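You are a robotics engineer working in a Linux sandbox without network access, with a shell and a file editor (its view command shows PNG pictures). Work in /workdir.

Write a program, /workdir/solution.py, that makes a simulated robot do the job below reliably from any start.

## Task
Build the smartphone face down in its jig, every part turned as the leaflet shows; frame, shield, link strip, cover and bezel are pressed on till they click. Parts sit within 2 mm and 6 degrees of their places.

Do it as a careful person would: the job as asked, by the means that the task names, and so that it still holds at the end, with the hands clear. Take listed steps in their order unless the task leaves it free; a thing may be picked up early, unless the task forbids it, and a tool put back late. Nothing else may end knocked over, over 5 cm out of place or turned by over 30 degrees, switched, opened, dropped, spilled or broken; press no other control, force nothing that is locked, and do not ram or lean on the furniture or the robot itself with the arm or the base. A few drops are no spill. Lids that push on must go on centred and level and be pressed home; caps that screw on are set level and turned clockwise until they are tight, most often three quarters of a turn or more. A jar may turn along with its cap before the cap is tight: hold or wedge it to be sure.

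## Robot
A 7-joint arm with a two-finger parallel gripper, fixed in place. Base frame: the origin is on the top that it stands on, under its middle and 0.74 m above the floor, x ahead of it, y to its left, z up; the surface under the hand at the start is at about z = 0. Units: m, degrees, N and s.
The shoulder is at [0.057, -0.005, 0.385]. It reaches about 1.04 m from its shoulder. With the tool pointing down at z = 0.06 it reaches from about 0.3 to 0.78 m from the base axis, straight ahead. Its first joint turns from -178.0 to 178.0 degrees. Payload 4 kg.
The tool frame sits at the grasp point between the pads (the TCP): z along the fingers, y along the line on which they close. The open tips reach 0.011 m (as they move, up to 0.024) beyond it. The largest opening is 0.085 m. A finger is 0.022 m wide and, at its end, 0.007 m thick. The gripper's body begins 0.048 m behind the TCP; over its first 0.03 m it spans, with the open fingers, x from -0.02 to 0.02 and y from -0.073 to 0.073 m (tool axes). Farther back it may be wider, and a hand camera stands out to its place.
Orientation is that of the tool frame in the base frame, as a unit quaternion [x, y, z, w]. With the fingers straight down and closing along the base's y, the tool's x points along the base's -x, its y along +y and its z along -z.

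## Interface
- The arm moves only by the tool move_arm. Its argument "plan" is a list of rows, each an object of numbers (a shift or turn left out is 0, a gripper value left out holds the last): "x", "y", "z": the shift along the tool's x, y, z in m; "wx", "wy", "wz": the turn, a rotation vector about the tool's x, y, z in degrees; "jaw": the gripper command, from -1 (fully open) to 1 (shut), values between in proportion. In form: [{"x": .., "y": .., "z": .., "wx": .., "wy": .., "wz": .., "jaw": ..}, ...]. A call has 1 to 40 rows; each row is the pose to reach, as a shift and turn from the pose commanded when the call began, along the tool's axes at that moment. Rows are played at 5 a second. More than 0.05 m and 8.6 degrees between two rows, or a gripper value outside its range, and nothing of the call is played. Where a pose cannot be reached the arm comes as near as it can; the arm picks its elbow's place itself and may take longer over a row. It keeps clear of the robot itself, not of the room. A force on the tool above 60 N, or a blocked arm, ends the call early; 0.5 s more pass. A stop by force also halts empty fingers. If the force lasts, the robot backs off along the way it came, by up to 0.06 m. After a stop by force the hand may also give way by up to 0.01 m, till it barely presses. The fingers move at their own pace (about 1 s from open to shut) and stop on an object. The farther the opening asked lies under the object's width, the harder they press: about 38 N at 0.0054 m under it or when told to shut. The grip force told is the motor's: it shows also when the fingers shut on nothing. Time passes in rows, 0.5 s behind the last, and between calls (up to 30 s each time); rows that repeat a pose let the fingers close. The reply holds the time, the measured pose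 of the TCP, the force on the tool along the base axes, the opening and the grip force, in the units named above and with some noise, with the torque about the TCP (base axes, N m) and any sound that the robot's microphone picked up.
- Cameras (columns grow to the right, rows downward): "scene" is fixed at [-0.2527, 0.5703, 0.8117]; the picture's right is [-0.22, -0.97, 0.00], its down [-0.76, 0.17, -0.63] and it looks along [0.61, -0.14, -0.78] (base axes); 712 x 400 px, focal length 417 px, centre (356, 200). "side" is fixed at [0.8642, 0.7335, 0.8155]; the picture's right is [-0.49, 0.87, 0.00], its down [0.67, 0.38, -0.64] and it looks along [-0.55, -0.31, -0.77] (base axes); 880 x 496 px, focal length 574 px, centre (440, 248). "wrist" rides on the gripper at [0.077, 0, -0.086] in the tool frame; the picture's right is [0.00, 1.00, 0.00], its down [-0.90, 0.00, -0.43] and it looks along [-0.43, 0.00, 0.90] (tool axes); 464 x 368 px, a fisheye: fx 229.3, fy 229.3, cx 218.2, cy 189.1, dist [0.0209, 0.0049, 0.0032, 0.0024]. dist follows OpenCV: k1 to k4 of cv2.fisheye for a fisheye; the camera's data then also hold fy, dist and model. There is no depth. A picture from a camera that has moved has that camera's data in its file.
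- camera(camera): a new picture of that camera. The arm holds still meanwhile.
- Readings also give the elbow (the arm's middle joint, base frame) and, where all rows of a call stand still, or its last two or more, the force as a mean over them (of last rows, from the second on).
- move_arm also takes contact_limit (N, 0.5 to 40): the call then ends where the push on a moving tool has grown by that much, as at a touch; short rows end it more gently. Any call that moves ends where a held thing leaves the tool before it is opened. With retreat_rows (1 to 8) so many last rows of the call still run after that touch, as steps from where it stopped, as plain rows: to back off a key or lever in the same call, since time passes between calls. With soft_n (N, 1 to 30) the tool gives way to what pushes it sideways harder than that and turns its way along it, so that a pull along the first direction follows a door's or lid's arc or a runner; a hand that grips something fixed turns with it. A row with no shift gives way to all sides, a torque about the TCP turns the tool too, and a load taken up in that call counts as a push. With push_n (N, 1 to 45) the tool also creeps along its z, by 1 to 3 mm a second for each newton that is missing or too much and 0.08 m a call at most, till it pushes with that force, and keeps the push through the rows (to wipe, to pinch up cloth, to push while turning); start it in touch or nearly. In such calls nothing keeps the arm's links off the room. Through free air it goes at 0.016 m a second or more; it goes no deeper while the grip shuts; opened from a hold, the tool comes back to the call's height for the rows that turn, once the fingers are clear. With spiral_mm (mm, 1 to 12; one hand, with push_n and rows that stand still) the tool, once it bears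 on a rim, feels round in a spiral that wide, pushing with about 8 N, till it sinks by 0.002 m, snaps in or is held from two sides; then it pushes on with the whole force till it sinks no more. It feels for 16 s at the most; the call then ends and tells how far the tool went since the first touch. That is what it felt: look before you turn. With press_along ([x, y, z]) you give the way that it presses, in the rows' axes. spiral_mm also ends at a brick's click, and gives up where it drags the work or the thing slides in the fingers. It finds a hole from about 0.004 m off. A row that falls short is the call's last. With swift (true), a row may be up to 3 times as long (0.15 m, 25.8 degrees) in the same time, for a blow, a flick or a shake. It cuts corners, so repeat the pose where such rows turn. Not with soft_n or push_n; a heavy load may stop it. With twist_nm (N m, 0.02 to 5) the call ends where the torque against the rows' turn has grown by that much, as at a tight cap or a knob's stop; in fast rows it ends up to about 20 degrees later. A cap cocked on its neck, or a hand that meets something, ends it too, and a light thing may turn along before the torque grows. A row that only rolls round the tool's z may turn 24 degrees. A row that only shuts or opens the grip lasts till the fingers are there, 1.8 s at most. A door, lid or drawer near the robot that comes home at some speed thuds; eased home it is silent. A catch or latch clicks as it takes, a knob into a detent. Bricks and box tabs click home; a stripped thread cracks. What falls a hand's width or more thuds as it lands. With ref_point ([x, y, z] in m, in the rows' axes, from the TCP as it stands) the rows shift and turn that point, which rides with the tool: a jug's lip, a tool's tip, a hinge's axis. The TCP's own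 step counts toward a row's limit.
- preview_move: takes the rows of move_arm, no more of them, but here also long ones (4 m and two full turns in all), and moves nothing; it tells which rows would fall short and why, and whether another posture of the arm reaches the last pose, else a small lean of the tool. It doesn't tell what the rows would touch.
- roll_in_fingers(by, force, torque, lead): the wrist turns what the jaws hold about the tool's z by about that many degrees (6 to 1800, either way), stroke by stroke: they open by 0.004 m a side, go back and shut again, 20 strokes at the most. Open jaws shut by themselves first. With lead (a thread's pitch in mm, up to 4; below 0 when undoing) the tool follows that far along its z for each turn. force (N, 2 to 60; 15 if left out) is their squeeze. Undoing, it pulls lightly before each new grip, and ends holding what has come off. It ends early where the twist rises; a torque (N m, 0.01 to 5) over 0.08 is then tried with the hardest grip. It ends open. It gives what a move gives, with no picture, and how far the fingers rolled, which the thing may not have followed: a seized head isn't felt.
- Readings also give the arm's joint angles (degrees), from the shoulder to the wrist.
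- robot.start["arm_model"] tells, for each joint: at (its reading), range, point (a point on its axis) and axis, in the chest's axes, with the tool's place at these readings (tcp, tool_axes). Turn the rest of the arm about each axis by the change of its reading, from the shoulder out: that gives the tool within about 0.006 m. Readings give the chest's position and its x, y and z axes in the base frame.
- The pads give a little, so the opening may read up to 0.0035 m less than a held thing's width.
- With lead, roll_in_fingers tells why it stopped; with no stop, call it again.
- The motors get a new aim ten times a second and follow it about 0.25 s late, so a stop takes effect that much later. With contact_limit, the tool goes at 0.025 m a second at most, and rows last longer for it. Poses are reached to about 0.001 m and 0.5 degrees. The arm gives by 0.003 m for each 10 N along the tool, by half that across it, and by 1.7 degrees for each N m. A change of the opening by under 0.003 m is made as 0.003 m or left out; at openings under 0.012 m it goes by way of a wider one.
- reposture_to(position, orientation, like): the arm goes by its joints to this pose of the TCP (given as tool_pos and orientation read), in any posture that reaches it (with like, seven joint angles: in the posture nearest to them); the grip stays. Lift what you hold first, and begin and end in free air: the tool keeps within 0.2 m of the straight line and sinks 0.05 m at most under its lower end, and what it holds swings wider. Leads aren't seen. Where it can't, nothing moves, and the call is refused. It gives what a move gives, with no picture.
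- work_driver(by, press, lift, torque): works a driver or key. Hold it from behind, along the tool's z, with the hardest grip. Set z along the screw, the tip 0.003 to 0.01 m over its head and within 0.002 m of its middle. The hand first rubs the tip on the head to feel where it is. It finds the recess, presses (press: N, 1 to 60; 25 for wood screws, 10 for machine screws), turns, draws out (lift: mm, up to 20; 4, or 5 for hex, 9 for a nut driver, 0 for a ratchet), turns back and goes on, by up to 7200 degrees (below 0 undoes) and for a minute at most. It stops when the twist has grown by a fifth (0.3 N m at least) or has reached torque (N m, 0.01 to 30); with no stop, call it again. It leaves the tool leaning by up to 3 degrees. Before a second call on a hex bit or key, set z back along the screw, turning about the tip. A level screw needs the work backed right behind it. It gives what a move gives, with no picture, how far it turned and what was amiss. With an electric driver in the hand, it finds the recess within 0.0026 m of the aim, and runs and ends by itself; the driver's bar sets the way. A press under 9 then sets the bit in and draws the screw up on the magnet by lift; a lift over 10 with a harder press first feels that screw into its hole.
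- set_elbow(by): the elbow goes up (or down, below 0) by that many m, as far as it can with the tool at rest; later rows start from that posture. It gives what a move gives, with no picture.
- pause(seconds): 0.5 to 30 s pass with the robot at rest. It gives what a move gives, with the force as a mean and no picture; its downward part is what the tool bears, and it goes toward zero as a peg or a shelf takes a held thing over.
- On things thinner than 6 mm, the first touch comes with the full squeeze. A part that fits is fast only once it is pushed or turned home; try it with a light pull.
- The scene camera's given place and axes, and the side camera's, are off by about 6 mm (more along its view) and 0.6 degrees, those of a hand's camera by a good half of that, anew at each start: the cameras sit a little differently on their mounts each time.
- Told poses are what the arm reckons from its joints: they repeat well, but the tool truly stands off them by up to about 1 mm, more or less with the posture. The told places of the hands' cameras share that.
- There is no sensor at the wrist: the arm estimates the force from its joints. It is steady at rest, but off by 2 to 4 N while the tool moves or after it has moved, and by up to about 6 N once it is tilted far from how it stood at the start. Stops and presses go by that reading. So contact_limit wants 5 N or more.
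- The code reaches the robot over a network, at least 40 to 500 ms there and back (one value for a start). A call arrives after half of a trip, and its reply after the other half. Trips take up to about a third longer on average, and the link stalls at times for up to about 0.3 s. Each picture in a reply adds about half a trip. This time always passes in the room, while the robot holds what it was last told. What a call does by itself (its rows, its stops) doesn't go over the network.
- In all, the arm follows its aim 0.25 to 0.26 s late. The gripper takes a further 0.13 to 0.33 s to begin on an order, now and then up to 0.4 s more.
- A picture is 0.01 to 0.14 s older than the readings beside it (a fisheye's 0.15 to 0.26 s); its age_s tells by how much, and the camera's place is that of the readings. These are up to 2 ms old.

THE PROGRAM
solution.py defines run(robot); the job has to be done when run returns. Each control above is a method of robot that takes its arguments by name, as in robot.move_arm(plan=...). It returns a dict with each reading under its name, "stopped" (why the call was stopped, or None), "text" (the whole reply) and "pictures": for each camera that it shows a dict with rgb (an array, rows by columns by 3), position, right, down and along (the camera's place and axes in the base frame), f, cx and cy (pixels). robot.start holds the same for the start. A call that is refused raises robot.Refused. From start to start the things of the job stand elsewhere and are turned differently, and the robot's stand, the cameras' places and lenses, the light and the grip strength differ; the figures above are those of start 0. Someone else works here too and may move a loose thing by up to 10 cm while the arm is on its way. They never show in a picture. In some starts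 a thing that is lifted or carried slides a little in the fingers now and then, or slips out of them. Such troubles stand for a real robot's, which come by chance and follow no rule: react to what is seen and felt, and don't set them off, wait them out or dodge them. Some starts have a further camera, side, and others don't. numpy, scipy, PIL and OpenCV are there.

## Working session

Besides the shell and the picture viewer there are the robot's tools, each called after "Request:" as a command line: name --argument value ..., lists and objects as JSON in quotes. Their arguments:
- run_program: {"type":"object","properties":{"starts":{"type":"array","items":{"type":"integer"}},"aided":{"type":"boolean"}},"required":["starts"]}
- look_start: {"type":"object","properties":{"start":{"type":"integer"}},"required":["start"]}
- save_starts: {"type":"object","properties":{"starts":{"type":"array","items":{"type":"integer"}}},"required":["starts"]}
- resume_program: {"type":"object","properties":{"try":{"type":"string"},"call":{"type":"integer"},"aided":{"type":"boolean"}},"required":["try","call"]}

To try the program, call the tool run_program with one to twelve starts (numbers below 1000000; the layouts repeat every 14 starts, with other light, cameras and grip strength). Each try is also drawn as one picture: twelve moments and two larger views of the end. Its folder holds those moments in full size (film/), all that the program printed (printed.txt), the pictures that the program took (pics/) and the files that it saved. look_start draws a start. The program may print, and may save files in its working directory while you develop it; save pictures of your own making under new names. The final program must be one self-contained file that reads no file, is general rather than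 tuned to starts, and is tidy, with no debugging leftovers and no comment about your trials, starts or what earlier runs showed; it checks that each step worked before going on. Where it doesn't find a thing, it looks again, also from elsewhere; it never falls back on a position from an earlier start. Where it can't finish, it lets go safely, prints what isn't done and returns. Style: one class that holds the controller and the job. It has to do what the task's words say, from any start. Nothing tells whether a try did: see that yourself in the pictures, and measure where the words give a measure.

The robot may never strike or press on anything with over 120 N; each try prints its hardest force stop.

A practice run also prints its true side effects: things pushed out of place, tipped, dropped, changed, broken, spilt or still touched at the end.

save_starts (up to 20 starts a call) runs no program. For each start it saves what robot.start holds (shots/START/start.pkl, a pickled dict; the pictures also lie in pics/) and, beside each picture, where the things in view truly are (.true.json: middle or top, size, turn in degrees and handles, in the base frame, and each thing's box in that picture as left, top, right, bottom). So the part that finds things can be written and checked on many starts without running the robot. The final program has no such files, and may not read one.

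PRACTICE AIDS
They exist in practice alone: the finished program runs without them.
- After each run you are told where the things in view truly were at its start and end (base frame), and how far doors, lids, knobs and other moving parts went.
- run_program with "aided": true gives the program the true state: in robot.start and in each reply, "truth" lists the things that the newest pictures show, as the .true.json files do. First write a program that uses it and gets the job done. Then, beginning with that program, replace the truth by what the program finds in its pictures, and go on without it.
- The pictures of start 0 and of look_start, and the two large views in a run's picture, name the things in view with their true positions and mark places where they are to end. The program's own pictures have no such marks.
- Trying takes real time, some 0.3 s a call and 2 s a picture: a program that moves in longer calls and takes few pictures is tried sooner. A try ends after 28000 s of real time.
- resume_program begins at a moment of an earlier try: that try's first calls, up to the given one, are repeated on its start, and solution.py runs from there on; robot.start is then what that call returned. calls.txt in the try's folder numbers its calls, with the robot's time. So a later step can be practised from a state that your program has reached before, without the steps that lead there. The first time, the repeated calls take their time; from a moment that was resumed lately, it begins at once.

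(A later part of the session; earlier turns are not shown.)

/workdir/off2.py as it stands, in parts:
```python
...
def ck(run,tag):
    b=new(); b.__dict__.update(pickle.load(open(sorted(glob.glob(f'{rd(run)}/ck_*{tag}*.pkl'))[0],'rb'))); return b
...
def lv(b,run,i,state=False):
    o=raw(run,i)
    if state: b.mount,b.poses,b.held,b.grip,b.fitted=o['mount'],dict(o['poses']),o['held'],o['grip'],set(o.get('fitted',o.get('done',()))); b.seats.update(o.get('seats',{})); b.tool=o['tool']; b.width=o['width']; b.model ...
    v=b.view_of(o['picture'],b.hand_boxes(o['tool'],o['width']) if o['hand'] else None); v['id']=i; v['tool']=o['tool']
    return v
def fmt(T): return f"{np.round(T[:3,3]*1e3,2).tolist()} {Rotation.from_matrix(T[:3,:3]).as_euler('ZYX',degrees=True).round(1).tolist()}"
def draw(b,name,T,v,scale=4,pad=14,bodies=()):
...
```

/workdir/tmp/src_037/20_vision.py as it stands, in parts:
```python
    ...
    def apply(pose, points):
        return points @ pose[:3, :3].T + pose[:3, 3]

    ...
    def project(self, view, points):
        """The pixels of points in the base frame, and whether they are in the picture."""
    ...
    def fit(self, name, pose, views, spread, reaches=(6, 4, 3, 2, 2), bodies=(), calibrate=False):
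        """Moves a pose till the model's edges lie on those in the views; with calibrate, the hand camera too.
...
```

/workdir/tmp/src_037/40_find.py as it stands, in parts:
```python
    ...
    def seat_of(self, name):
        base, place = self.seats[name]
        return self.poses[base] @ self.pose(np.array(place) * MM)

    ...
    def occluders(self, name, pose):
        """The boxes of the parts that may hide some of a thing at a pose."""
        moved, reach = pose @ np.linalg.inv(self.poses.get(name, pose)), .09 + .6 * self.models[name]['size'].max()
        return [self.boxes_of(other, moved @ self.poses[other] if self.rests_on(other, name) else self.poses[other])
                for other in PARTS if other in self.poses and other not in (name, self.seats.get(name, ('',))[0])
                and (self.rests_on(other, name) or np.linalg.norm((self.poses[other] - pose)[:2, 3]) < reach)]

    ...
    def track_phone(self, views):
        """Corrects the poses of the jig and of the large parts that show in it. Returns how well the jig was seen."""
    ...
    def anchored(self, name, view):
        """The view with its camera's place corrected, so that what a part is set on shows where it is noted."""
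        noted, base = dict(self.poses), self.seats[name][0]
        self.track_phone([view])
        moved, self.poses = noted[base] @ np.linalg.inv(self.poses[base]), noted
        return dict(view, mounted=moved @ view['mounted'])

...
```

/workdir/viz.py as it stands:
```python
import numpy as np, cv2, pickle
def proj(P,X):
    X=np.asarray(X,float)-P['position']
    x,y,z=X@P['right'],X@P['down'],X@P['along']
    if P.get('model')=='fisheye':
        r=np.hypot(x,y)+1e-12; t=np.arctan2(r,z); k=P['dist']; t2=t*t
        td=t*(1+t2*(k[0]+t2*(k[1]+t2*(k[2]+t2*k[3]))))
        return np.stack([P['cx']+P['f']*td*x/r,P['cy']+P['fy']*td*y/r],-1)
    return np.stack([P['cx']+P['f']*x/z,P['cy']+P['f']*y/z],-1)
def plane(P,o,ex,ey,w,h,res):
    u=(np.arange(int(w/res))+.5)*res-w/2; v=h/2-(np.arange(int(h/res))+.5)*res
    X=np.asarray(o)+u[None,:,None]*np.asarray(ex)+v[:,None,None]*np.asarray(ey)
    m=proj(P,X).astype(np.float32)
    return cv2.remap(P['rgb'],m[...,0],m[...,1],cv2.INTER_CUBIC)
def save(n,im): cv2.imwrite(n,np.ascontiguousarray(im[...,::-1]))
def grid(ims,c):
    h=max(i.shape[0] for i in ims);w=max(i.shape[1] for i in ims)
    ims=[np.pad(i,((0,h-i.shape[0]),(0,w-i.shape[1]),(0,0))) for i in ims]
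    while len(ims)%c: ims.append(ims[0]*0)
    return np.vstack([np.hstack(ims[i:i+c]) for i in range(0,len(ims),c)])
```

```bash
cd /workdir && cat src/60_job.py src/90_run.py; cat ed.py mk.py dev.py e_job.py lg.sh
```

```text
    # ------------------------------------------------------------------ carrying parts

    def last_look(self, name, views):
        """The pose of the part under the hand. It must be where the earlier views showed it, as far as it is in sight."""
        noted, view = self.poses[name], self.picture()
        bodies = self.occluders(name, noted)
        edges = self.apply(noted, self.models[name]['points'])
        if self.hidden(edges, self.eye_of(view)[:3, 3], bodies + [view['hand']], 2 * MM).mean() > .8:
            return noted
        pose, share = self.fit(name, noted, [view], (4, 4, .02, .05, .05, 4), (6, 4, 3, 2, 2), bodies)
        self.log('last look', fmt(np.linalg.inv(noted) @ pose), share)
        faded = self.colour_score(name, noted, [view], bodies) < .5 * self.colour_score(name, noted, views, bodies)
        if faded or share < .3 or np.linalg.norm((pose - noted)[:3, 3]) > 3 * MM:
            raise Trouble(f'the {name} is no longer where it was')
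        self.place(name, pose)
        return pose

    def take(self, name, plan, views):
        """Grips a part as planned and lifts it."""
        self.log('PLAN', name, fmt(self.poses[name]), 'hold', fmt(plan['hold'] @ FACE_DOWN), *(f'{k} {plan[k]:.4f}' for k in ('cost', 'width', 'bite')))
        width = plan['width']
        self.open_to(width + PLAY)
        self.travel(self.poses[name] @ plan['hold'])
        pose = self.last_look(name, views)
        tool = self.shifted(pose @ plan['hold'], (0, 0, -np.clip(2.4 * MM - 2 * plan['bite'], 0, 1.2 * MM)))
        self.glide(self.shifted(tool, .008 * pose[:3, 2]), step=.012)
        self.glide(tool, step=2 * MM, rest=3, contact_limit=7)
        if not self.reply['stopped']:
            self.settle(tool, .5 * MM, 1)
        self.log('at grip', fmt(np.linalg.inv(tool) @ self.tool))
        self.open_to(width - SQUEEZE)
        if self.reply['gripper_force'] < 5:
            self.open_to(width + RELEASE)
            self.open_to(width - SQUEEZE - MM)
        self.log('closed', fmt(np.linalg.inv(tool) @ self.tool), self.width, self.reply['gripper_force'], self.force)
        if abs(self.width - width) > 2 * MM or self.reply['gripper_force'] < 2.5:
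            self.open_to(width + PLAY)
            raise Trouble(f'the fingers missed the {name}')
        self.held, self.held_width = name, self.width
        self.grip = self.squared(np.linalg.inv(self.tool) @ pose)
        self.glide(self.shifted(self.aim, (0, 0, .008)), step=.003)
        self.rise()

    def squared(self, grip):
        """A part's pose in the hand once the pads have centred it and laid its sides flat against them."""
        middle = self.pose((0, 0, self.models[self.held]['shape'][0, 5] / 2))
        grip = grip @ middle
        axis = grip[:3, np.argmax(abs(grip[1, :2]))]
        grip[:3, :3] = self.pose(turn=np.cross(axis * np.sign(axis[1]), (0, 1, 0)))[:3, :3] @ grip[:3, :3]
        grip[1, 3] = 0
        return grip @ np.linalg.inv(middle)

    def track_held(self, view):
        """Corrects the held part's pose in the hand from a picture, also after it has slid or swung in the fingers."""
        name = self.held
        crosswise = abs(self.grip[1, 0]) > .7
        spread = (.4, 3, .3, 3, .5, 1) if crosswise else (3, .4, .3, .5, 3, 1)
        tip = self.pose((0, 0, self.tip_reach(self.width)))
        fits = []
        for swing, slide in itertools.product((0, -10, 10), (0, -4, 4)):
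            start = self.tool @ tip @ self.pose((slide * MM, 0, 0), (0, swing * DEG, 0)) @ np.linalg.inv(tip) @ self.grip
            riders = [self.boxes_of(other, start @ np.linalg.inv(self.poses[name]) @ self.poses[other])
                      for other in self.fitted if self.rests_on(other, name)]
            pose, share = self.fit(name, start, [view], spread, (5, 4, 3, 2, 2), riders)
            fits.append((share / (1.3 if swing or slide else 1), pose))
            if fits[0][0] > .5:
                break
        share, pose = max(fits, key=lambda entry: entry[0])
        self.log('   grip', fmt(np.linalg.inv(self.poses[name]) @ pose), round(share, 2), len(fits))
        if share > .2:
            self.grip = np.linalg.inv(self.tool) @ pose
            self.place(name, pose)

    def rub(self, centre, radius):
        """Moves the tool once round a small level circle and back to its centre."""
        angles = np.linspace(0, 2.25 * np.pi, 10)
        self.follow([self.shifted(centre, (radius * np.cos(angle), radius * np.sin(angle), 0)) for angle in angles] + [centre] * 2)

    def set_in(self, name):
        """Carries the held part to its seat, lines it up by sight, lowers it and lets go."""
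        rim = -self.headroom(self.underside(name, self.seat_of(name), 2 * MM), name).min()
        self.travel(self.seat_of(name) @ np.linalg.inv(self.grip))
        for height in (rim + .003, rim + .0015):
            view = self.picture()
            self.track_held(view)
            if self.track_phone([view]) < .3:
                self.find_phone()
                self.travel(self.seat_of(name) @ np.linalg.inv(self.grip))
                self.track_phone([self.picture()])
            tool = self.seat_of(name) @ np.linalg.inv(self.grip)
            drop = max(0, -self.headroom(self.apply(tool, self.finger_points(self.width, RELEASE, half=.0105)), name).min())
            if drop > 5 * MM:
                raise Trouble(f'the {name} has shifted in the fingers')
            self.glide(self.shifted(tool, (0, 0, max(height, drop + MM))), step=.008, rest=2)
        floor = max(drop, HOVER if name in CLICKING else 0)
        self.log('above', 'rim', round(rim / MM, 1), 'drop', round(drop / MM, 1), fmt(np.linalg.inv(self.seat_of(name)) @ self.poses[name]))
        self.settle(self.shifted(tool, (0, 0, max(rim, floor) + .6 * MM)), .3 * MM, 4)
        for radius in (1.1 * MM, 1.8 * MM, 2.5 * MM, None):
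            self.glide(self.shifted(self.aim, (0, 0, tool[2, 3] + floor - .8 * MM - self.aim[2, 3])), step=.7 * MM, rest=3, contact_limit=6)
            self.log('down', fmt(np.linalg.inv(self.seat_of(name)) @ self.poses[name]), self.force)
            if radius is None or rim < floor + .8 * MM or self.tool[2, 3] < tool[2, 3] + floor + min(1.3 * MM, (rim - floor) / 2):
                break
            self.rub(self.shifted(tool, (0, 0, self.tool[2, 3] - 1.2 * MM - tool[2, 3])), radius)
            self.glide(self.shifted(self.tool, (0, 0, -.5 * MM)))
        self.release()
        self.place(name, self.seat_of(name))

    def release(self):
        self.held = None
        self.open_to(self.held_width + RELEASE)
        self.glide(self.shifted(self.aim, (0, 0, .008)), step=.003)
        self.rise()

    def set_down(self, spot=None):
        """Puts the held part down gently, on a spot or else right where it is."""
        name = self.held
        if spot is not None:
            self.travel(spot @ np.linalg.inv(self.grip))
            if self.upright(name) and spot[2, 2] > .9:
                self.track_held(self.picture())
            self.glide(self.lifted(spot @ np.linalg.inv(self.grip)))
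        points = np.r_[self.underside(name, self.poses[name]), self.apply(self.poses[name], self.corners_of(name)),
                       self.apply(self.tool, self.finger_points(self.width, RELEASE))]
        fall = self.headroom(points, name).min()
        self.glide(self.shifted(self.aim, (0, 0, min(0, .005 - fall))), step=.008)
        self.glide(self.shifted(self.aim, (0, 0, -.001 - min(fall, .005))), step=MM, rest=2, contact_limit=6)
        self.log('set down', name, fmt(self.poses[name]), round(fall / MM, 1))
        self.release()
        self.let_lie(name)

    def let_go(self):
        """Leaves the hand empty and raised."""
        if self.held:
            name = self.held
            spots = (spot for spot in self.free_spots(name) if self.held and self.reaches(spot @ np.linalg.inv(self.grip)))
            for spot in itertools.islice(spots, 4):
                with contextlib.suppress(Trouble):
                    self.set_down(spot)
        with contextlib.suppress(Trouble):
            if self.held:
                self.set_down()
        with contextlib.suppress(Trouble):
            self.rise()

    # ------------------------------------------------------------------ pushing parts

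    def touch_pose(self, name, opening, move):
        """A pose of the tool with its tips on the middle of a part's top, from which it can make a move."""
        pose, model = self.poses[name], self.models[name]
        height = model['shape'][self.top_plate(model, np.zeros((1, 2)))[0], 5] if name == 'cover' else model['size'][2]
        top = self.pose(self.apply(pose, np.array([0, 0, height])), (0, 0, self.yaw_of(pose)))
        turns = np.arange(0, 360, 15 if opening else 90) * DEG
        options = []
        for turn, pitch in itertools.product(turns, np.array([0, -10, 10, -20, 20, -30, 30, -40, 40, -50, 50]) * DEG):
            tool = top @ self.hold_pose(opening, turn, 0, pitch)
            crowding = max(0, MM - self.headroom(self.apply(tool, self.finger_points(opening, 0)), name).min())
            stretch = max(np.linalg.norm(self.wrist_of(end)) for end in (tool, move @ tool))
            options.append((3 * abs(pitch) + 500 * crowding + 60 * max(0, stretch - .7) + .1 * abs(self.spin_of(tool) - self.joints[6]), tool))
        for _, tool in sorted(options, key=lambda option: option[0]):
            if all(self.reaches(end) for end in (tool, self.lifted(tool), move @ tool)):
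                return tool
        raise OutOfReach(f'the {name} is out of reach')

    def slide(self, name, goal, beyond=0.0, wiggle=0.0):
        """Slides a part toward a pose with the finger tips resting on its top. They go some way beyond, as they slip."""
        pose = self.poses[name]
        self.shoved.append((name, goal))
        shift = (goal - pose)[:3, 3] * (1, 1, 0)
        shift *= 1.2 + beyond / max(np.linalg.norm(shift), .5 * MM)
        turn = 1.2 * self.yaw_of(goal @ np.linalg.inv(pose))
        count = 4 + int(max(np.linalg.norm(shift) / (2.5 * MM), abs(turn) / (2.5 * DEG)))
        moves = [self.pose(pose[:3, 3] + share * shift, (0, 0, share * turn)) @ self.pose(-pose[:3, 3])
                 for share in np.linspace(0, 1, min(count, 40))]
        opening = max(0, min(.04, self.models[name]['size'][:2].min() - .026))
        self.open_to(opening)
        tool = self.touch_pose(name, opening, moves[-1])
        self.log('SLIDE', name, np.round(shift / MM, 1), round(turn / DEG), fmt(tool @ FACE_DOWN))
        self.travel(tool)
        self.glide(self.shifted(tool, (0, 0, .005)), step=.008)
        self.glide(self.shifted(tool, (0, 0, -.005)), step=.5 * MM, contact_limit=5)
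        tool = self.shifted(tool, (0, 0, self.tool[2, 3] - 1.5 * MM - tool[2, 3]))
        self.follow([move @ tool for move in moves])
        self.log('slid', fmt(np.linalg.inv(self.aim) @ self.tool), self.force)
        if wiggle:
            self.rub(self.aim, wiggle)
        self.glide(self.shifted(self.aim, (0, 0, .008)), step=.003)
        self.rise()
        self.place(name, goal)

    def push(self, name, goal, start, finish):
        """Pushes one end of a long part sideways, so that it turns toward a pose."""
        self.log('PUSH', name, fmt(self.poses[name]), '->', fmt(goal), fmt(start @ FACE_DOWN))
        self.shoved.append((name, goal))
        self.open_to(PUSH_OPENING)
        self.travel(start)
        self.glide(self.shifted(start, (0, 0, .012)), step=.008)
        self.glide(start, step=1.5 * MM, rest=2, contact_limit=7)
        if not self.reply['stopped']:
            self.glide(finish, step=2 * MM, rest=2, contact_limit=12)
            self.place(name, goal)
            self.glide(self.shifted(self.aim, .15 * (start - finish)[:3, 3]))
        self.glide(self.shifted(self.aim, -.012 * start[:3, 2]), step=.004)
        self.rise()

    def press(self, name, force):
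        """Presses on the middle of a part with the shut fingers."""
        self.open_to(0)
        tool = self.touch_pose(name, 0, np.eye(4))
        self.travel(tool)
        self.glide(self.shifted(tool, (0, 0, .004)), step=.008)
        self.glide(self.shifted(tool, (0, 0, -.004 - force / 2000)), step=.6 * MM, contact_limit=force)
        self.log('pressed', name, fmt(np.linalg.inv(tool) @ self.tool), self.force)
        self.glide(self.shifted(self.aim, (0, 0, .008)), step=.002)
        self.rise()

    def press_strip(self, force):
        """Presses on the link strip with one finger while the other, on the shield, keeps the main board from tipping."""
        ends = self.apply(self.poses['main board'], np.array([(-10, 6, 7.5), (-3, -41, 7.5)]) * MM)
        way = ends[1] - ends[0]
        opening = np.linalg.norm(way) - .007
        self.open_to(opening)
        tools = [self.pose(ends.mean(0), (0, 0, np.arctan2(way[1], way[0]))) @ self.hold_pose(opening, turn) for turn in (-np.pi / 2, np.pi / 2)]
        tool = min(tools, key=lambda tool: abs(self.spin_of(tool)) + 10 * (not self.reaches(tool)))
        self.travel(tool)
        self.glide(self.shifted(tool, (0, 0, .003)), step=.008, rest=2)
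        snaps, drift = self.snaps, np.zeros(3)
        for depth in np.arange(0, 40, 2) * MM:
            self.glide(self.shifted(tool, drift - (0, 0, depth)), step=1.5 * MM, rest=3)
            error = (tool - self.tool)[:3, 3]
            drift += np.clip(.5 * error * (1, 1, 0), -MM, MM)
            if self.snaps > snaps or self.force[2] > force or error[2] > .009 or self.reply['stopped']:
                break
        self.log('pressed strip', round(depth / MM), np.round(error / MM, 1), self.force, self.snaps - snaps)
        self.glide(self.shifted(tool, (0, 0, .004)), step=3 * MM)
        self.rise()

    # ------------------------------------------------------------------ the job

    def carry(self, name, plan, views):
        """Carries a part to its seat or to the spot that the plan names. The hold counts as failed till that is done."""
        self.failed_holds.append((name, plan['hold']))
        self.take(name, plan, views)
        if 'spot' in plan:
            self.set_down(plan['spot'])
        else:
            self.set_in(name)
        self.failed_holds.pop()

    def move(self, name, plan, views):
        """Carries a part as planned; or slides or pushes it, where it is hard to take."""
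        pose, shove = self.poses[name], None
        hardness = self.awkwardness(name, pose) if not plan or plan['cost'] > AWKWARD else 0
        if not plan or hardness > AWKWARD and sum(other == name for other, _ in self.shoved) < 6:
            shove = self.plan_shove(name)
        self.log('carry', name, plan and round(plan['cost'], 1), 'hardness', round(hardness, 1), 'shove', shove and round(shove[0], 1))
        if shove and (not plan or shove[0] < hardness - 1.5):
            shove[1]()
        elif plan:
            self.carry(name, plan, views)
        else:
            raise Trouble(f'the fingers find no room at the {name}')

    def in_the_way(self, name):
        """The loose parts that lie on a part or on the phone."""
        return [other for other in self.lying_on(name) + self.lying_on('jig') if other != name]

    def bring(self, name, views):
        """Sets a part on its seat, or else does one thing that makes way for that."""
        for other in self.in_the_way(name)[:1]:
            views = self.locate(other)
            if other in self.in_the_way(name):
                self.move(other, self.plan_detour(other), views)
            return
        plan = self.plan_grip(name, self.poses[name], self.seat_of(name)) if self.upright(name) else self.plan_righting(name)
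        if not plan or plan['cost'] > AWKWARD and self.upright(name):
            plan = min(filter(None, (plan, self.plan_detour(name))), key=lambda option: option['cost'], default=None)
        self.move(name, plan, views)

    def sits_well(self, name, views, hovering, slack=1.0):
        """Whether a part lies on its seat, or just over it before it clicks, and not on a wall beside it."""
        aside, turned, raised = self.misfit(name, views)
        return (aside < (1.2 if hovering else 1.5) * MM * slack and turned < (3 if hovering else 4) * DEG * slack
                and aside + raised < 3.3 * MM * slack + HOVER * hovering)

    def mend(self, name, views, attempt):
        """Sets a part in anew, or nudges it toward its seat, more firmly with each attempt."""
        turned = abs(self.yaw_of(np.linalg.inv(self.seat_of(name)) @ self.poses[name]))
        if turned > 15 * DEG or attempt % 3 == 2 or self.seats[name][0] in ('main board', 'battery'):
            plan = self.plan_grip(name, self.poses[name], self.seat_of(name))
            if plan:
                return self.carry(name, plan, views)
        walled = self.seats[name][0] not in ('main board', 'battery')
        self.slide(name, self.seat_of(name), min(1 + 2 * attempt, 6) * MM * walled, 1.2 * MM * walled)

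    def install(self, name):
        """Works on a part till it is seen on its seat and, if it is one that clicks, has been heard to."""
        self.fitted.discard(name)
        snaps, presses, mends = self.snaps, 0, 0
        for _ in range(26):
            try:
                self.open_to(.085)
                for other in sorted(self.astray - {name}):
                    self.locate(other)
                views = self.locate(name)
                waiting = name in CLICKING and self.snaps == snaps
                slack = 1.7 if self.snaps > snaps or self.seats[name][0] == 'battery' else 1 + max(0, mends - 3) / 5
                if not self.upright(name) or self.distance_to_seat(name, self.poses[name]) > .006:
                    self.bring(name, views)
                elif not self.sits_well(name, views, waiting, slack):
                    self.log('MEND', name, mends)
                    mends += 1
                    self.mend(name, views, mends - 1)
                elif waiting and presses < 4:
                    presses += 1
                    if name == 'link strip':
                        self.press_strip(43 + 3 * presses)
                    else:
                        self.press(name, min(40, 25 + 5 * presses))
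                else:
                    if waiting:
                        print(f'no click was heard from the {name}')
                    if self.seats[name][0] == 'main board':
                        self.place(name, self.seat_of(name))
                    self.fitted.add(name)
                    return
            except Trouble as trouble:
                print(f'{trouble}; trying again')
                self.let_go()
        raise Stuck(f'the {name} could not be put in its place')

    def check_inside(self):
        """Looks over the parts in the frame before they are covered, and sees to any that has come off its seat."""
        doubtful = []
        with contextlib.suppress(Trouble):
            views = [self.look_at(self.poses['frame'][:3, 3], .15, side) for side in (-17, 17)]
            self.track_phone(views)
            for name in [name for name in PARTS if self.seats[name][0] == 'frame' and name in self.fitted]:
                rating, pose = self.rate(name, self.poses[name], views, (2, 2, 1, 3, 3, 5), (4, 3, 2, 2))
                self.log('CHECK', name, round(rating, 2), fmt(np.linalg.inv(self.seat_of(name)) @ pose))
                if rating < .25 or self.distance_to_seat(name, pose) > 1.7 * MM:
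                    doubtful.append(name)
        for name in doubtful:
            self.install(name)

    def prepare(self):
        """Gets to know the bench."""
        for attempt in range(3):
            try:
                self.calibrate(self.find_jig())
                break
            except Trouble:
                if attempt == 2:
                    raise
        self.survey()
        self.find_leaflet()
        self.find_trays()
        self.take_stock()

    def build(self):
        """Does the whole job, and leaves the hand empty and clear of it."""
        try:
            self.prepare()
            for name, base, place in STEPS:
                self.log('=====', name)
                if name == 'cover':
                    self.check_inside()
                self.seats[name] = base, place
                self.install(name)
            print('the phone is built')
        except (Trouble, Stuck) as trouble:
            print(f'{trouble}; not done: {", ".join(name for name in PARTS if name not in self.fitted)}')
        self.let_go()
        with contextlib.suppress(Trouble):
            self.open_to(.085)
            self.climb(.12)


def run(robot):
    PhoneBuilder(robot).build()
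def sub(f,a,b):
    f='src/'+f; s=open(f).read(); assert s.count(a)==1,(f,a,s.count(a)); open(f,'w').write(s.replace(a,b))
def between(f,a,b,new):
    f='src/'+f; s=open(f).read(); i=s.index(a); j=s.index(b,i) if b else len(s); open(f,'w').write(s[:i]+new+s[j:])
"""mk.py [exp.py [checkpoint.pkl]] : builds solution.py"""
import sys,glob,base64,zlib
s=''.join(open(f).read() for f in sorted(glob.glob('src/*.py')))
if len(sys.argv)>1:
    state=repr(base64.b64encode(zlib.compress(open(sys.argv[2],'rb').read())).decode()) if len(sys.argv)>2 else 'None'
    s+=open('dev.py').read()+f'\nSTATE={state}\n'+open(sys.argv[1]).read()
else:
    s=''.join(l for l in s.splitlines(True) if not l.strip().startswith('self.log('))
open('solution.py','w').write(s)
compile(s,'solution.py','exec')

import pickle, time, base64, zlib, traceback
def fmt(T): return f"{np.round(T[:3,3]*1e3,2).tolist()} {Rotation.from_matrix(T[:3,:3]).as_euler('ZYX',degrees=True).round(1).tolist()}"
BUDGET = 1900
class Dev(PhoneBuilder):
    calls = 0
    npic = 0
    def log(self, *a):
        with open('log.txt', 'a') as f: print(f"[{self.calls} t{self.reply['t']}]", *a, *([f'cpu {time.process_time():.0f}'] if a[0] == '=====' else []), file=f)
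    def command(self, control, **k):
        if self.calls > BUDGET: raise SystemError('budget')
        try: super().command(control, **k)
        except Trouble as e:
            if not isinstance(e, OutOfReach): self.calls += 1; self.log('  SLIP', control, self.reply['stopped'], fmt(self.tool @ FACE_DOWN), self.width, self.reply['gripper_force']); raise
            self.log('  refused', e, k.get('position'), np.round(k.get('like', 0))); raise
        self.calls += 1
        r = self.reply
        extra = [l for l in r['text'].split('\n') if l.split(':')[0] not in KNOWN]
        with open('trace.txt', 'a') as f:
            print(self.calls, r['t'], control, len(k.get('plan', ())), {a: b for a, b in k.items() if a not in ('plan', 'position', 'orientation', 'like')}, fmt(self.tool @ FACE_DOWN), 'w', r['width'], r['gripper_force'], 'F', self.force.tolist(), 'q', r['joint angles'], r['stopped'], extra, file=f)
        if r['stopped'] or extra: self.log('  !', control, r['stopped'], extra)
    def view_of(self, picture, hand=None):
        v = super().view_of(picture, hand); self.calls += 1; self.npic += 1
        v['id'] = self.calls
        pickle.dump(dict(picture=picture, tool=self.tool, width=self.width, hand=hand is not None, mount=self.mount, poses=dict(self.poses), held=self.held, grip=self.grip, fitted=set(self.fitted), att=self.att(), seats=dict(self.seats)), open(f'v{self.calls:04d}.pkl', 'wb'))
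        return v
    def fit(self, name, pose, views, spread, *a, **k):
        T, s = super().fit(name, pose, views, spread, *a, **k)
        if 0: self.log('  fit', name, [v['id'] for v in views], spread, fmt(T), round(s, 2), ('mount ' + fmt(self.mount)) if k.get('calibrate') else '')
        return T, s
    def reaches(self, tool):
        r = super().reaches(tool)
        if next(self.postures(tool), None) is not None and np.linalg.norm(tool[:2, 3]) <= .42: self.calls += 1
        return r
    def install(self, name):
        self.command('pause', seconds=.5); self.checkpoint(name)
        return super().install(name)
    def prepare(self):
        self.quiet = 1; super().prepare(); self.quiet = 0
    def let_go(self):
        import sys
        self.log('TROUBLE', sys.exc_info()[1]); super().let_go()
    def att(self): return {n: k for n in self.models for k, a in enumerate(self.attitudes[n]) if a is self.models[n] and k}
    def checkpoint(self, tag):
        st = {k: v for k, v in self.__dict__.items() if k not in ('robot', 'models', 'reply', 'attitudes') and not callable(v)}
        st['atts'] = self.att()
        pickle.dump(st, open(f'ck_{self.calls:04d}_{tag}.pkl'.replace(' ', '_'), 'wb'))
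    @classmethod
    def make(cls, robot, state):
        if state is None: return cls(robot)
        self = cls.__new__(cls); self.robot = robot
        self.attitudes = {name: self.build_attitudes(name) for name in MODELS}; self.models = {name: a[0] for name, a in self.attitudes.items()}; self.astray = set(); self.shoved = []
        self.__dict__.update(pickle.loads(zlib.decompress(base64.b64decode(state))))
        for n, k in getattr(self, 'atts', {}).items(): self.models[n] = self.attitudes[n][k]
        if 'tool_pos' in robot.start: self.note(robot.start)
        if not hasattr(self, 'aim'): self.aim = self.tool
        return self
KNOWN = {'stops so far','t','tool_pos','orientation','force','mean force','moment','width','gripper_force','joint angles','elbow',"joints allow a turn about the tool's z of",'chest position','chest axes'}
def tr(b,*keys):
    r=b.robot.camera(camera='wrist'); b.calls+=1
    T=r.get('truth') or []
    if isinstance(T,dict): T=T.get('things',T)
    for t in T:
        if any(k in t['name'] for k in keys): b.log('   TRUE',{k:v for k,v in t.items() if k not in('box','size')})
def run(robot):
    b=Dev.make(robot,STATE)
    try:
        if STATE is not None:
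            global STEPS
            i=next(i for i,s in enumerate(STEPS) if s[0] not in b.fitted and b.seats[s[0]]==s[1:]); STEPS=STEPS[i:]; b.prepare=lambda:None
        b.build()
    except Exception: print(traceback.format_exc()[-700:])
#!/bin/bash
# lg.sh run start : short log
d=$(ls -d runs/$(printf %03d $1)_start$2); grep -v '  fit ' $d/log.txt | sed 's/np.float64//g; s/np.int64//g; s/array//g; s/  */ /g; s/, /,/g; s/stopped in row \([0-9]*\): the force on the tool changed[^[]*/row\1 /; s/ t[0-9.]*\]/]/' | grep -v '! move_arm row[0-9]* \[\]' | cut -c1-${W:-170}
```

```bash
cd /workdir && ls runs | tail -14; for s in 112 114 116 117 118 119 120 121 122 123 124 125; do echo "== $s: $(./lg.sh 37 $s | tail -1 | cut -c1-20) $(sort runs/037_start$s/printed.txt | uniq -c | sort -rn | head -8 | cut -c1-70 | tr '\n' '|' | sed 's/  */ /g')"; done
```

```text
036_start22
036_start25
037_start112
037_start114
037_start116
037_start117
037_start118
037_start119
037_start120
037_start121
037_start122
037_start123
037_start124
037_start125
== 112: [918] TROUBLE None  1 the phone is built| 1 looking for the bezel|
== 114: [1532] TROUBLE None  25 the fingers missed the silver camera; trying again| 1 the silver camera is no longer where it was; trying again| 1 the silver camera could not be put in its place; not done: sil| 1 the frame slipped out of the fingers; trying again| 1 the battery slipped out of the fingers; trying again| 1 looking for the silver camera| 1 looking for the gold camera|
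== 116: [911] TROUBLE None  1 the phone is built| 1 the frame slipped out of the fingers; trying again|
== 117: [1377] TROUBLE None  1 the phone is built| 1 looking for the link strip|
== 118: [1186] TROUBLE None  1 the fingers missed the gold camera; trying again| 1 the charging board is nowhere to be seen; not done: charging b| 1 solution.py:1642: UserWarning: Gimbal lock detected. Setting t| 1 no click was heard from the link strip| 1 looking for the charging board| 1 views = self.locate(name)|
== 119: [872] TROUBLE None  1 the phone is built| 1 the frame slipped out of the fingers; trying again|
== 120: [871] TROUBLE None  1 the phone is built| 1 the fingers missed the gold camera; trying again|
== 121: [1087] TROUBLE None  1 the phone is built| 1 the battery slipped out of the fingers; trying again| 1 the arm finds no way there; trying again| 1 looking for the shield|
== 122: [938] TROUBLE None  1 the shield slipped out of the fingers; trying again| 1 the phone is built| 1 the motor slipped out of the fingers; trying again|
== 123: [1053] TROUBLE None  2 looking for the shield| 2 looking for the bezel| 1 the phone is built| 1 the fingers missed the gold camera; trying again|
== 124: [845] TROUBLE None  1 the phone is built|
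== 125: [925] TROUBLE None  1 the phone is built|
```

```bash
cd /workdir && for s in 118 120 123; do echo == $s; ./lg.sh 37 $s | grep -v refused | awk '/===== gold/{p=1} /===== earpiece/{p=0} p' | head -30; done; cat sh.py t13.py gs.py
```

```text
== 118
[352] ===== gold camera cpu 38
[361] RATING gold camera 0.61 [202.07,387.22,9.48] [178.3,-0.0,0.0] 
[361] carry gold camera 1.9 hardness 0 shove None
[361] PLAN gold camera [201.6,387.23,10.86] [178.6,-0.0,0.0] hold [-3.0,0.0,25.57] [180.0,0.0,0.0] cost 1.9356 width 0.0146 bite 0.0016
[366] last look [0.12,-0.23,-0.0] [-0.9,0.0,0.0] 0.8166254691652441
[369] at grip [-0.12,-0.04,0.13] [0.3,0.1,0.0]
[370] closed [-0.12,-0.04,0.13] [0.3,0.1,0.0] 0.0143 15.4 [1.74 0.89 1.95]
[375] grip [0.42,-0.82,-0.03] [-0.2,-1.6,0.0] 0.55 1
[378] grip [0.13,-0.12,-0.01] [-0.1,-0.1,0.0] 0.57 1
[379] above rim 2.5 drop 1.5 [-0.02,0.57,4.78] [0.1,-0.3,0.2]
[384] down [0.58,0.02,1.96] [0.1,0.2,-0.1] [0.08 0.82 2.77]
[394] RATING gold camera 0.57 [390.11,254.65,23.71] [179.4,8.5,-1.9] 
[394] MISFIT gold camera [-1.53,-0.65,-0.27] [3.1,13.6,-5.1] rise 1.84
[394] MEND gold camera 0
[395] SLIDE gold camera [-2.8 -1.2 0. ] -4 [388.92,254.35,54.9] [-86.3,0.0,0.0]
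[399] ! move_arm row15 ["stopped in row 15: the force on the tool changed by as much as was asked; the commanded pose now lies on the row's line,as far along as the tool 
[400] slid [0.92,1.57,-1.5] [0.1,0.2,-0.2] [-0.5 1.7 4.8]
[411] RATING gold camera 0.47 [386.34,255.49,27.12] [178.0,-6.0,-5.9] 
[411] MISFIT gold camera [1.6,-1.74,1.73] [-0.9,-6.2,-4.7] rise 3.01
[411] MEND gold camera 1
[412] SLIDE gold camera [ 3.9 -4.3 -0. ] 1 [386.99,254.61,57.73] [-91.6,0.0,0.0]
[416] ! move_arm row20 ["stopped in row 20: the force on the tool changed by as much as was asked; the commanded pose now lies on the row's line,as far along as the tool 
[417] slid [0.8,-0.02,-1.7] [0.1,0.0,-0.2] [-0.4 0.9 2.3]
[428] RATING gold camera 0.45 [387.39,254.36,27.33] [179.5,-8.0,-3.6] 
[428] MISFIT gold camera [1.48,-1.45,2.17] [-0.2,-7.8,-3.3] rise 3.44
[428] MEND gold camera 2
[428] PLAN gold camera [387.29,254.27,27.25] [179.7,-7.8,-3.3] hold [-1.59,0.0,27.15] [0.0,10.0,0.0] cost 2.6185 width 0.0146 bite 0.0016
[433] last look [-0.41,0.93,-0.0] [-0.6,-0.0,0.0] 0.5808106969332582
[436] at grip [0.09,-0.08,-0.21] [-0.1,0.1,-0.1]
[439] closed [0.59,-0.02,-2.6] [-0.1,0.1,-0.1] 0.0101 0.1 [0.71 1.06 1.42]
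== 120
[379] ===== gold camera cpu 39
[387] RATING gold camera 0.65 [420.78,197.05,10.12] [135.5,-0.0,0.0] 
[387] carry gold camera 2.3 hardness 0 shove None
[387] PLAN gold camera [420.59,197.28,10.96] [135.5,-0.0,-0.0] hold [-4.5,0.0,25.57] [180.0,0.0,0.0] cost 2.2564 width 0.0146 bite 0.0016
[392] last look [0.27,0.05,0.0] [-0.8,0.0,-0.0] 0.8241779219204123
[394] at grip [-0.01,0.38,-0.07] [-0.2,0.3,-0.0]
[395] closed [-0.01,0.38,-0.07] [-0.2,0.3,-0.0] 0.0144 10.1 [1.46 0.18 0.12]
[400] grip [0.22,0.74,-0.04] [-0.1,-0.9,0.0] 0.63 1
[403] grip [-0.2,0.17,-0.03] [-0.0,0.1,0.0] 0.69 1
[404] above rim 2.5 drop 1.1 [0.33,-0.37,4.04] [0.0,-0.1,0.2]
[409] ! move_arm row7 ["stopped in row 7: the force on the tool changed by as much as was asked; the commanded pose now lies on the row's line,as far along as the tool go
[409] down [-0.03,0.17,1.05] [0.0,-0.2,0.1] [1.16 0.46 3.26]
[419] RATING gold camera 0.53 [454.13,-25.24,25.16] [135.3,14.5,-6.9] 
[419] MISFIT gold camera [-1.54,-0.78,-0.36] [0.1,14.3,-6.7] rise 2.02
[419] MEND gold camera 0
[420] SLIDE gold camera [-2.9 1. 0. ] -1 [452.25,-24.78,55.44] [-134.0,0.0,0.0]
[424] ! move_arm row14 ["stopped in row 14: the force on the tool changed by as much as was asked; the commanded pose now lies on the row's line,as far along as the tool 
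[425] slid [1.24,1.53,-1.5] [0.3,0.1,-0.1] [1.6 0.7 4.5]
[436] RATING gold camera 0.5 [450.56,-24.53,26.18] [45.1,8.4,6.2] 
[436] MISFIT gold camera [0.76,0.37,0.86] [89.2,-8.2,-5.7] rise 2.47
[436] MEND gold camera 1
[436] PLAN gold camera [450.58,-24.46,26.1] [-135.9,-8.2,-5.7] hold [2.91,0.0,28.79] [0.0,10.0,0.0] cost 7.3084 width 0.0146 bite -0.0000
[441] last look [0.13,-0.6,0.0] [0.1,-0.0,-0.0] 0.6557509851033991
[444] at grip [0.07,0.21,-1.48] [0.0,0.0,-0.1]
[447] closed [0.07,0.69,-3.14] [-0.4,-0.1,0.1] 0.0104 0.1 [1. 0.09 1.08]
[448] TROUBLE the fingers missed the gold camera
[457] RATING gold camera 0.59 [453.08,-24.13,25.93] [133.1,5.4,-7.0] 
[457] MISFIT gold camera [-0.65,-0.96,0.11] [-0.0,4.8,-6.0] rise 1.41
== 123
[475] ===== gold camera cpu 106
[484] RATING gold camera 0.63 [415.04,141.91,10.19] [130.3,0.0,-0.0] 
[484] carry gold camera 2.3 hardness 0 shove None
[484] PLAN gold camera [414.8,142.17,11.16] [130.2,0.0,-0.0] hold [-4.5,0.0,25.57] [180.0,0.0,0.0] cost 2.2662 width 0.0146 bite 0.0016
[489] last look [-0.09,0.07,-0.0] [-0.1,0.0,0.0] 0.7998490712299674
[492] at grip [0.71,0.21,0.83] [0.2,-0.0,0.1]
[493] closed [0.71,0.21,0.83] [-0.3,-0.0,0.1] 0.0148 15.6 [-0.93 1.38 2.06]
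[498] grip [0.55,-0.46,-0.07] [-0.1,0.1,-0.0] 0.6 1
[501] grip [-0.17,-0.63,-0.04] [-0.0,0.3,-0.0] 0.63 1
[502] above rim 2.5 drop 2.0 [0.07,-0.09,4.35] [-0.1,0.2,-0.1]
[507] down [-0.18,0.27,2.36] [-0.1,-0.0,0.2] [0.85 3.18 4.07]
[517] RATING gold camera 0.52 [454.77,-93.63,25.55] [138.9,11.7,-5.0] 
[517] MISFIT gold camera [-1.29,-0.93,-0.55] [4.9,12.4,-5.2] rise 1.45
[517] MEND gold camera 0
[518] SLIDE gold camera [-2.9 0.5 0. ] -7 [453.36,-93.53,55.54] [-129.4,0.0,0.0]
[522] ! move_arm row14 ["stopped in row 14: the force on the tool changed by as much as was asked; the commanded pose now lies on the row's line,as far along as the tool 
[523] slid [1.47,1.43,-1.5] [-0.0,0.1,-0.6] [ 2.1 -0.1 4.4]
[534] RATING gold camera 0.49 [453.26,-91.02,27.89] [133.6,-6.0,-5.8] 
[534] MISFIT gold camera [1.52,-2.1,2.28] [-0.9,-5.6,-5.0] rise 3.53
[534] MEND gold camera 1
[535] SLIDE gold camera [-1. -6. -0.] 1 [453.04,-92.08,58.55] [-136.3,0.0,0.0]
[539] ! move_arm row20 ["stopped in row 20: the force on the tool changed by as much as was asked; the commanded pose now lies on the row's line,as far along as the tool 
[540] slid [0.95,-0.34,-1.4] [0.0,0.3,0.0] [2. 3.3 5.4]
[551] RATING gold camera 0.38 [454.56,-92.29,29.29] [131.8,0.0,-0.0] 
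[551] MISFIT gold camera [0.41,-2.12,3.54] [-3.6,2.4,-4.1] rise 4.34
[551] MEND gold camera 2
[551] PLAN gold camera [454.55,-92.28,29.02] [131.4,2.4,-4.1] hold [-4.5,0.0,25.57] [0.0,0.0,0.0] cost 2.3446 width 0.0146 bite 0.0016
[556] last look [-0.42,1.45,0.0] [0.5,0.0,-0.0] 0.39996465067036296
[558] at grip [0.12,0.29,-0.21] [-0.0,-0.3,-0.0]
[561] closed [0.42,1.55,-2.29] [-0.1,-0.3,-0.0] 0.0101 0.0 [-0.06 2.27 0.5 ]
"""sh.py run ids... : raw wrist pictures side by side"""
from off2 import *
run=sys.argv[1]; run=tuple(map(int,run.split(':'))) if ':' in run else int(run)
ims=[]
for i in map(int,sys.argv[2:]):
    im=cv2.resize(raw(run,i)['picture']['rgb'],None,fx=1.4,fy=1.4,interpolation=cv2.INTER_CUBIC); cv2.putText(im,str(i),(5,25),0,.8,(255,255,0),2); ims.append(im)
save('tmp/a.png',grid(ims,min(3,len(ims))))
from off2 import *
run=tuple(map(int,sys.argv[1].split(':'))); names=sys.argv[2].split(','); ims=[]
b=ck(run,'display')
for i in map(int,sys.argv[3:]):
    v=lv(b,run,i,True); im=cv2.resize(v['rgb'],None,fx=3,fy=3,interpolation=cv2.INTER_CUBIC); P=[]
    for n in names:
        p=b.project(v,b.apply(b.poses[n],b.models[n]['points']))[0]; P.append(p)
        for u in p: cv2.circle(im,tuple(np.round(((u+.5)*3-.5)*16).astype(int)),14,(255,0,255),-1,cv2.LINE_AA,4)
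        print(i,n,fmt(b.poses[n]),round(b.fit(n,b.poses[n],[v],(3,3,.2,.1,.1,3),(6,4,3,2,2),b.occluders(n,b.poses[n]))[1],2))
    c=np.clip((np.vstack(P).mean(0)*3).astype(int),220,np.array(im.shape[1::-1])-220); im=im[c[1]-220:c[1]+220,c[0]-220:c[0]+220].copy(); cv2.putText(im,str(i),(5,25),0,.8,(255,255,0),2); ims.append(im)
save('tmp/a.png',grid(ims,min(4,len(ims))))
"""grip statistics"""
import re,glob,sys,numpy as np
rows=[]
for d in sorted(sum((glob.glob(f'runs/{int(r):03d}_*') for r in sys.argv[1].split(',')),[])):
    cur=None
    for l in open(d+'/log.txt'):
        l=l.replace('np.float64','')
        m=re.match(r'\[(\d+) t[\d.]+\] PLAN (.*?) (\[.*?\]) (\[.*?\]) hold (\[.*?\]) (\[.*?\]) cost ([\d.]+) width ([\d.]+) bite (-?[\d.]+)',l)
        if m:
            cur=dict(run=d[5:].replace('_start',':'),call=int(m[1]),name=m[2],z=eval(m[3])[2],off=eval(m[5])[:2],pitch=eval(m[6])[1],roll=eval(m[6])[2],w=float(m[8])*1e3,bite=float(m[9])*1e3,out='ok',at=None,cl=None,F=None,W=None); rows.append(cur); continue
        if not cur: continue
        m=re.search(r'at grip (\[.*?\])',l)
        if m: cur['at']=eval(m[1])
        m=re.search(r'^\[(\d+).* closed (\[.*?\]) (\[.*?\]) ([\d.]+) ([\d.-]+)',l)
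        if m: cur['cl']=eval(m[2]); cur['W']=float(m[4])*1e3; cur['F']=float(m[5]); cur['cc']=int(m[1])
        m=re.match(r'\[(\d+).*SLIP (\w+)',l)
        if m: cur['out']='SLIP+%d %s'%(int(m[1])-cur['cc'],m[2][:4]); cur=None; continue
        if 'TROUBLE' in l: cur['out']=l.split('TROUBLE')[1].strip()[:28]; cur=None; continue
        if 'RATING' in l: cur=None
sel=eval('lambda r:'+(sys.argv[2] if len(sys.argv)>2 else 'True'))
for r in sorted(filter(sel,rows),key=lambda r:(r['name'],r['bite'])):
    print(f"{r['run']:8s}{r['call']:5d} {r['name']:14s} z{r['z']:5.1f} bite{r['bite']:4.1f} w{r['w']:4.1f} off{np.hypot(*r['off']):3.0f} p{r['pitch']:4.0f} r{r['roll']:4.0f}", r['at'] and f"at{r['at'][2]:5.2f} cl{r['cl'][2]:5.2f} dy{r['cl'][1]:5.2f} dW{r['W']-r['w']:5.1f} F{r['F']:5.1f}" if r['cl'] else '', r['out'])
print(len(rows))
```

```bash
cd /workdir && cat off2.py | head -60; ls runs/037_start120/v04{1,2,3}*.pkl; for r in 35 37; do for d in runs/0${r}_start*; do s=${d##*start}; ./lg.sh $r $s | grep "MISFIT gold" | head -1 | sed "s/^/$r:$s /"; done; done
```

```text
import pickle,glob,json,numpy as np,cv2,time,sys,os
os.chdir('/workdir')
exec(compile(''.join(open(f).read() for f in sorted(glob.glob('src/*.py'))),'src','exec'))
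from viz import save,grid
from truth import truth
class R0:
    class Refused(Exception): pass
    def preview_move(s,plan): return dict(text='every row is in reach')
    def __init__(s,n=0): s.start=pickle.load(open(f'shots/{n}/start.pkl','rb'))
PhoneBuilder.log=lambda self,*a: print(*a)
def new(n=0): return PhoneBuilder(R0(n))
def ck(run,tag):
    b=new(); b.__dict__.update(pickle.load(open(sorted(glob.glob(f'{rd(run)}/ck_*{tag}*.pkl'))[0],'rb'))); return b
def rd(run): return sorted(glob.glob(f"runs/{run[0]:03d}_start{run[1]}" if isinstance(run,tuple) else f"runs/{int(run):03d}_*"))[0]
def raw(run,i): return pickle.load(open(f'{rd(run)}/v{i:04d}.pkl','rb'))
def ids(run): return [int(f[-8:-4]) for f in sorted(glob.glob(f'{rd(run)}/v*.pkl'))]
def lv(b,run,i,state=False):
    o=raw(run,i)
    if state: b.mount,b.poses,b.held,b.grip,b.fitted=o['mount'],dict(o['poses']),o['held'],o['grip'],set(o.get('fitted',o.get('done',()))); b.seats.update(o.get('seats',{})); b.tool=o['tool']; b.width=o['width']; b.models={n:b.attitudes[n][o.get('att',{}).get(n,0)] for n in b.models}
    v=b.view_of(o['picture'],b.hand_boxes(o['tool'],o['width']) if o['hand'] else None); v['id']=i; v['tool']=o['tool']
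    return v
def fmt(T): return f"{np.round(T[:3,3]*1e3,2).tolist()} {Rotation.from_matrix(T[:3,:3]).as_euler('ZYX',degrees=True).round(1).tolist()}"
def draw(b,name,T,v,scale=4,pad=14,bodies=()):
    pts,g,f,w,t=b.match_edges(name,T,v,2,bodies)
    allp=b.project(v,b.apply(T,b.models[name]['points']))[0]
    lo=np.maximum(allp.min(0)-pad,0).astype(int); hi=np.minimum(allp.max(0)+pad,v['rgb'].shape[1::-1]).astype(int)
    if (hi<=lo).any(): return np.zeros((10,10,3),np.uint8)
    if scale>20: scale=scale/(hi-lo).max()
    im=cv2.resize(v['rgb'][lo[1]:hi[1],lo[0]:hi[0]],None,fx=scale,fy=scale,interpolation=cv2.INTER_CUBIC)
    for u,ff,ww in zip(b.project(v,pts)[0],f,w):
        c=(0,255,0) if abs(ff)<.8 and ww>.1 else (255,0,255)
        cv2.circle(im,tuple(np.round(((u-lo+.5)*scale-.5)*16).astype(int)),14,c,-1,cv2.LINE_AA,4)
    return im
runs/037_start120/v0416.pkl
runs/037_start120/v0419.pkl
runs/037_start120/v0433.pkl
runs/037_start120/v0436.pkl
35:15 [360] MISFIT gold camera [0.62,-0.18,-1.02] [0.5,-1.5,0.3] rise -0.82
35:16 [460] MISFIT gold camera [-1.6,-0.85,-0.44] [2.4,15.5,-4.3] rise 1.78
35:17 [394] MISFIT gold camera [-1.61,-0.85,-0.08] [1.2,16.3,-6.0] rise 2.41
35:18 [401] MISFIT gold camera [-1.4,-1.05,0.32] [0.8,14.1,-8.8] rise 2.95
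35:19 [406] MISFIT gold camera [-0.99,-1.25,0.11] [-1.6,8.8,-8.4] rise 2.13
35:21 [606] MISFIT gold camera [-1.5,-0.63,-0.76] [1.0,10.7,-6.8] rise 1.26
35:22 [438] MISFIT gold camera [-1.45,-0.86,-0.11] [1.7,15.3,-5.9] rise 2.28
35:24 [732] MISFIT gold camera [0.47,-0.57,-0.44] [-0.7,-1.1,-2.8] rise 0.04
35:25 [442] MISFIT gold camera [-0.76,-0.48,-0.63] [2.7,5.3,-3.3] rise 0.37
35:27 [401] MISFIT gold camera [-1.15,-0.74,-0.16] [-0.2,11.7,-5.5] rise 1.8
35:28 [393] MISFIT gold camera [-1.36,-0.97,-0.26] [-0.9,12.1,-8.8] rise 2.16
37:112 [405] MISFIT gold camera [-0.44,-0.54,-0.55] [4.8,3.3,-4.4] rise 0.37
37:114 [602] MISFIT gold camera [1.87,-0.7,-0.18] [-1.1,-14.8,-5.2] rise 2.07
37:116 [390] MISFIT gold camera [-1.5,-0.91,-0.08] [2.5,16.0,-8.3] rise 2.67
37:117 [398] MISFIT gold camera [-1.14,-1.17,-0.08] [0.0,15.0,-12.1] rise 3.03
37:118 [394] MISFIT gold camera [-1.53,-0.65,-0.27] [3.1,13.6,-5.1] rise 1.84
37:119 [400] MISFIT gold camera [-1.45,-0.88,-0.31] [1.9,15.3,-6.0] rise 2.09
37:120 [419] MISFIT gold camera [-1.54,-0.78,-0.36] [0.1,14.3,-6.7] rise 2.02
37:121 [495] MISFIT gold camera [-1.47,-0.69,-0.31] [1.2,14.4,-5.9] rise 1.99
37:122 [412] MISFIT gold camera [-1.02,-0.81,-0.39] [4.0,9.2,-5.2] rise 1.26
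37:123 [517] MISFIT gold camera [-1.29,-0.93,-0.55] [4.9,12.4,-5.2] rise 1.45
37:124 [356] MISFIT gold camera [-1.17,-0.79,-0.29] [4.5,11.9,-5.5] rise 1.7
37:125 [394] MISFIT gold camera [0.43,-1.06,0.21] [2.0,-0.5,-6.3] rise 1.05ls: cannot access 'runs/037_start120/v042*.pkl': No such file or directory
```

```bash
cd /workdir && cat > t14.py <<'E'
from off2 import *
ims=[]
for a in sys.argv[1:]:
    r,s,*I=map(int,a.split(':')); run=(r,s)
    b=ck(run,'display'); vs=[lv(b,run,i,True) for i in I]; n='gold camera'
    T=b.seat_of(n)
    b.poses[n]=T
    b.track_phone(vs); vs=[b.anchored(n,v) for v in vs]; T=b.seat_of(n)
    P,sh=b.fit(n,T,vs,(4,4,4,10,10,8),(3,2,2),b.occluders(n,T)); print(a,fmt(np.linalg.inv(T)@P),sh)
    for v in vs:
        pts=b.project(v,b.apply(T,b.models[n]['points']))[0]; c=pts.mean(0).astype(int)
        ims.append(cv2.resize(v['rgb'][c[1]-22:c[1]+22,c[0]-22:c[0]+22],None,fx=7,fy=7,interpolation=cv2.INTER_CUBIC))
        ims.append(cv2.resize(draw(b,n,T,v,8,8,b.occluders(n,T)),(308,308)))
save('tmp/a.png',grid(ims,4))
E
ls runs/037_start11[89]/v0[34]*.pkl | sed 's/.*start//' | tr '\n' ' ' | cut -c1-900; python3 t14.py 37:120:416:419 37:118:391:394 37:119:397:400; cat truth.py
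```

```text
118/v0302.pkl 118/v0305.pkl 118/v0311.pkl 118/v0314.pkl 118/v0325.pkl 118/v0333.pkl 118/v0336.pkl 118/v0349.pkl 118/v0352.pkl 118/v0358.pkl 118/v0361.pkl 118/v0366.pkl 118/v0375.pkl 118/v0378.pkl 118/v0391.pkl 118/v0394.pkl 118/v0408.pkl 118/v0411.pkl 118/v0425.pkl 118/v0428.pkl 118/v0433.pkl 118/v0445.pkl 118/v0449.pkl 118/v0454.pkl 118/v0458.pkl 118/v0463.pkl 118/v0471.pkl 118/v0474.pkl 118/v0484.pkl 118/v0487.pkl 118/v0492.pkl 118/v0495.pkl 119/v0309.pkl 119/v0312.pkl 119/v0318.pkl 119/v0321.pkl 119/v0332.pkl 119/v0340.pkl 119/v0343.pkl 119/v0356.pkl 119/v0359.pkl 119/v0365.pkl 119/v0368.pkl 119/v0373.pkl 119/v0381.pkl 119/v0384.pkl 119/v0397.pkl 119/v0400.pkl 119/v0414.pkl 119/v0417.pkl 119/v0422.pkl 119/v0425.pkl 119/v0430.pkl 119/v0438.pkl 119/v0441.pkl 119/v0457.pkl 119/v0460.pkl 119/v0466.pkl 119/v0470.pkl 119/v0479.pkl 119/v0488.pkl 119/v0491.pkl 
37:120:416:419 [0.0, -0.19, -1.19] [0.6, -2.5, -0.8] 0.6989276493492989
37:118:391:394 [-1.32, -0.06, -1.14] [-0.7, 8.9, -0.9] 0.6895404719818624
37:119:397:400 [-1.25, -0.81, -0.36] [2.8, 12.8, -5.2] 0.6218336614285879
import json,glob,numpy as np
NAMES={'phone jig':'jig','display panel':'display','phone frame':'frame','teal phone cover':'cover','copper shield':'shield','black loudspeaker':'loudspeaker','blue charging board':'charging board','vibration motor':'motor','green main board':'main board','white earpiece':'earpiece','gold camera':'gold camera','silver camera':'silver camera','flat phone battery':'battery','orange link strip':'link strip','camera bezel':'bezel','smartphone leaflet':'leaflet'}
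def truth(s):
    out={}
    for f in glob.glob(f'shots/{s}/pics/*.true.json'):
        for t in json.load(open(f))['things']:
            n=NAMES.get(t['name'],t['name'])
            if 'tray' in n: n='small tray' if t['size'][1]>0.2 else 'large tray'
            out[n]=t
    return out
if __name__=='__main__':
  for s in range(14):
    T=truth(s); print('---',s,[n for n in T if n not in NAMES.values()])
    for n in ('jig','leaflet','small tray','large tray','display','frame','cover','battery','shield','bezel','link strip','main board'):
        if n in T:
            t=T[n]; c=t['centre']; r=np.hypot(c[0]-.06,c[1]); az=np.degrees(np.arctan2(c[1],c[0]-.06))
            print(f"{n[:5]}({c[0]:.3f},{c[1]:.3f},{c[2]*1e3:.0f}) y{t['yaw']:.0f} t{t['tilt']} r{r:.2f} a{az:.0f}",end=' | ')
    print()
```

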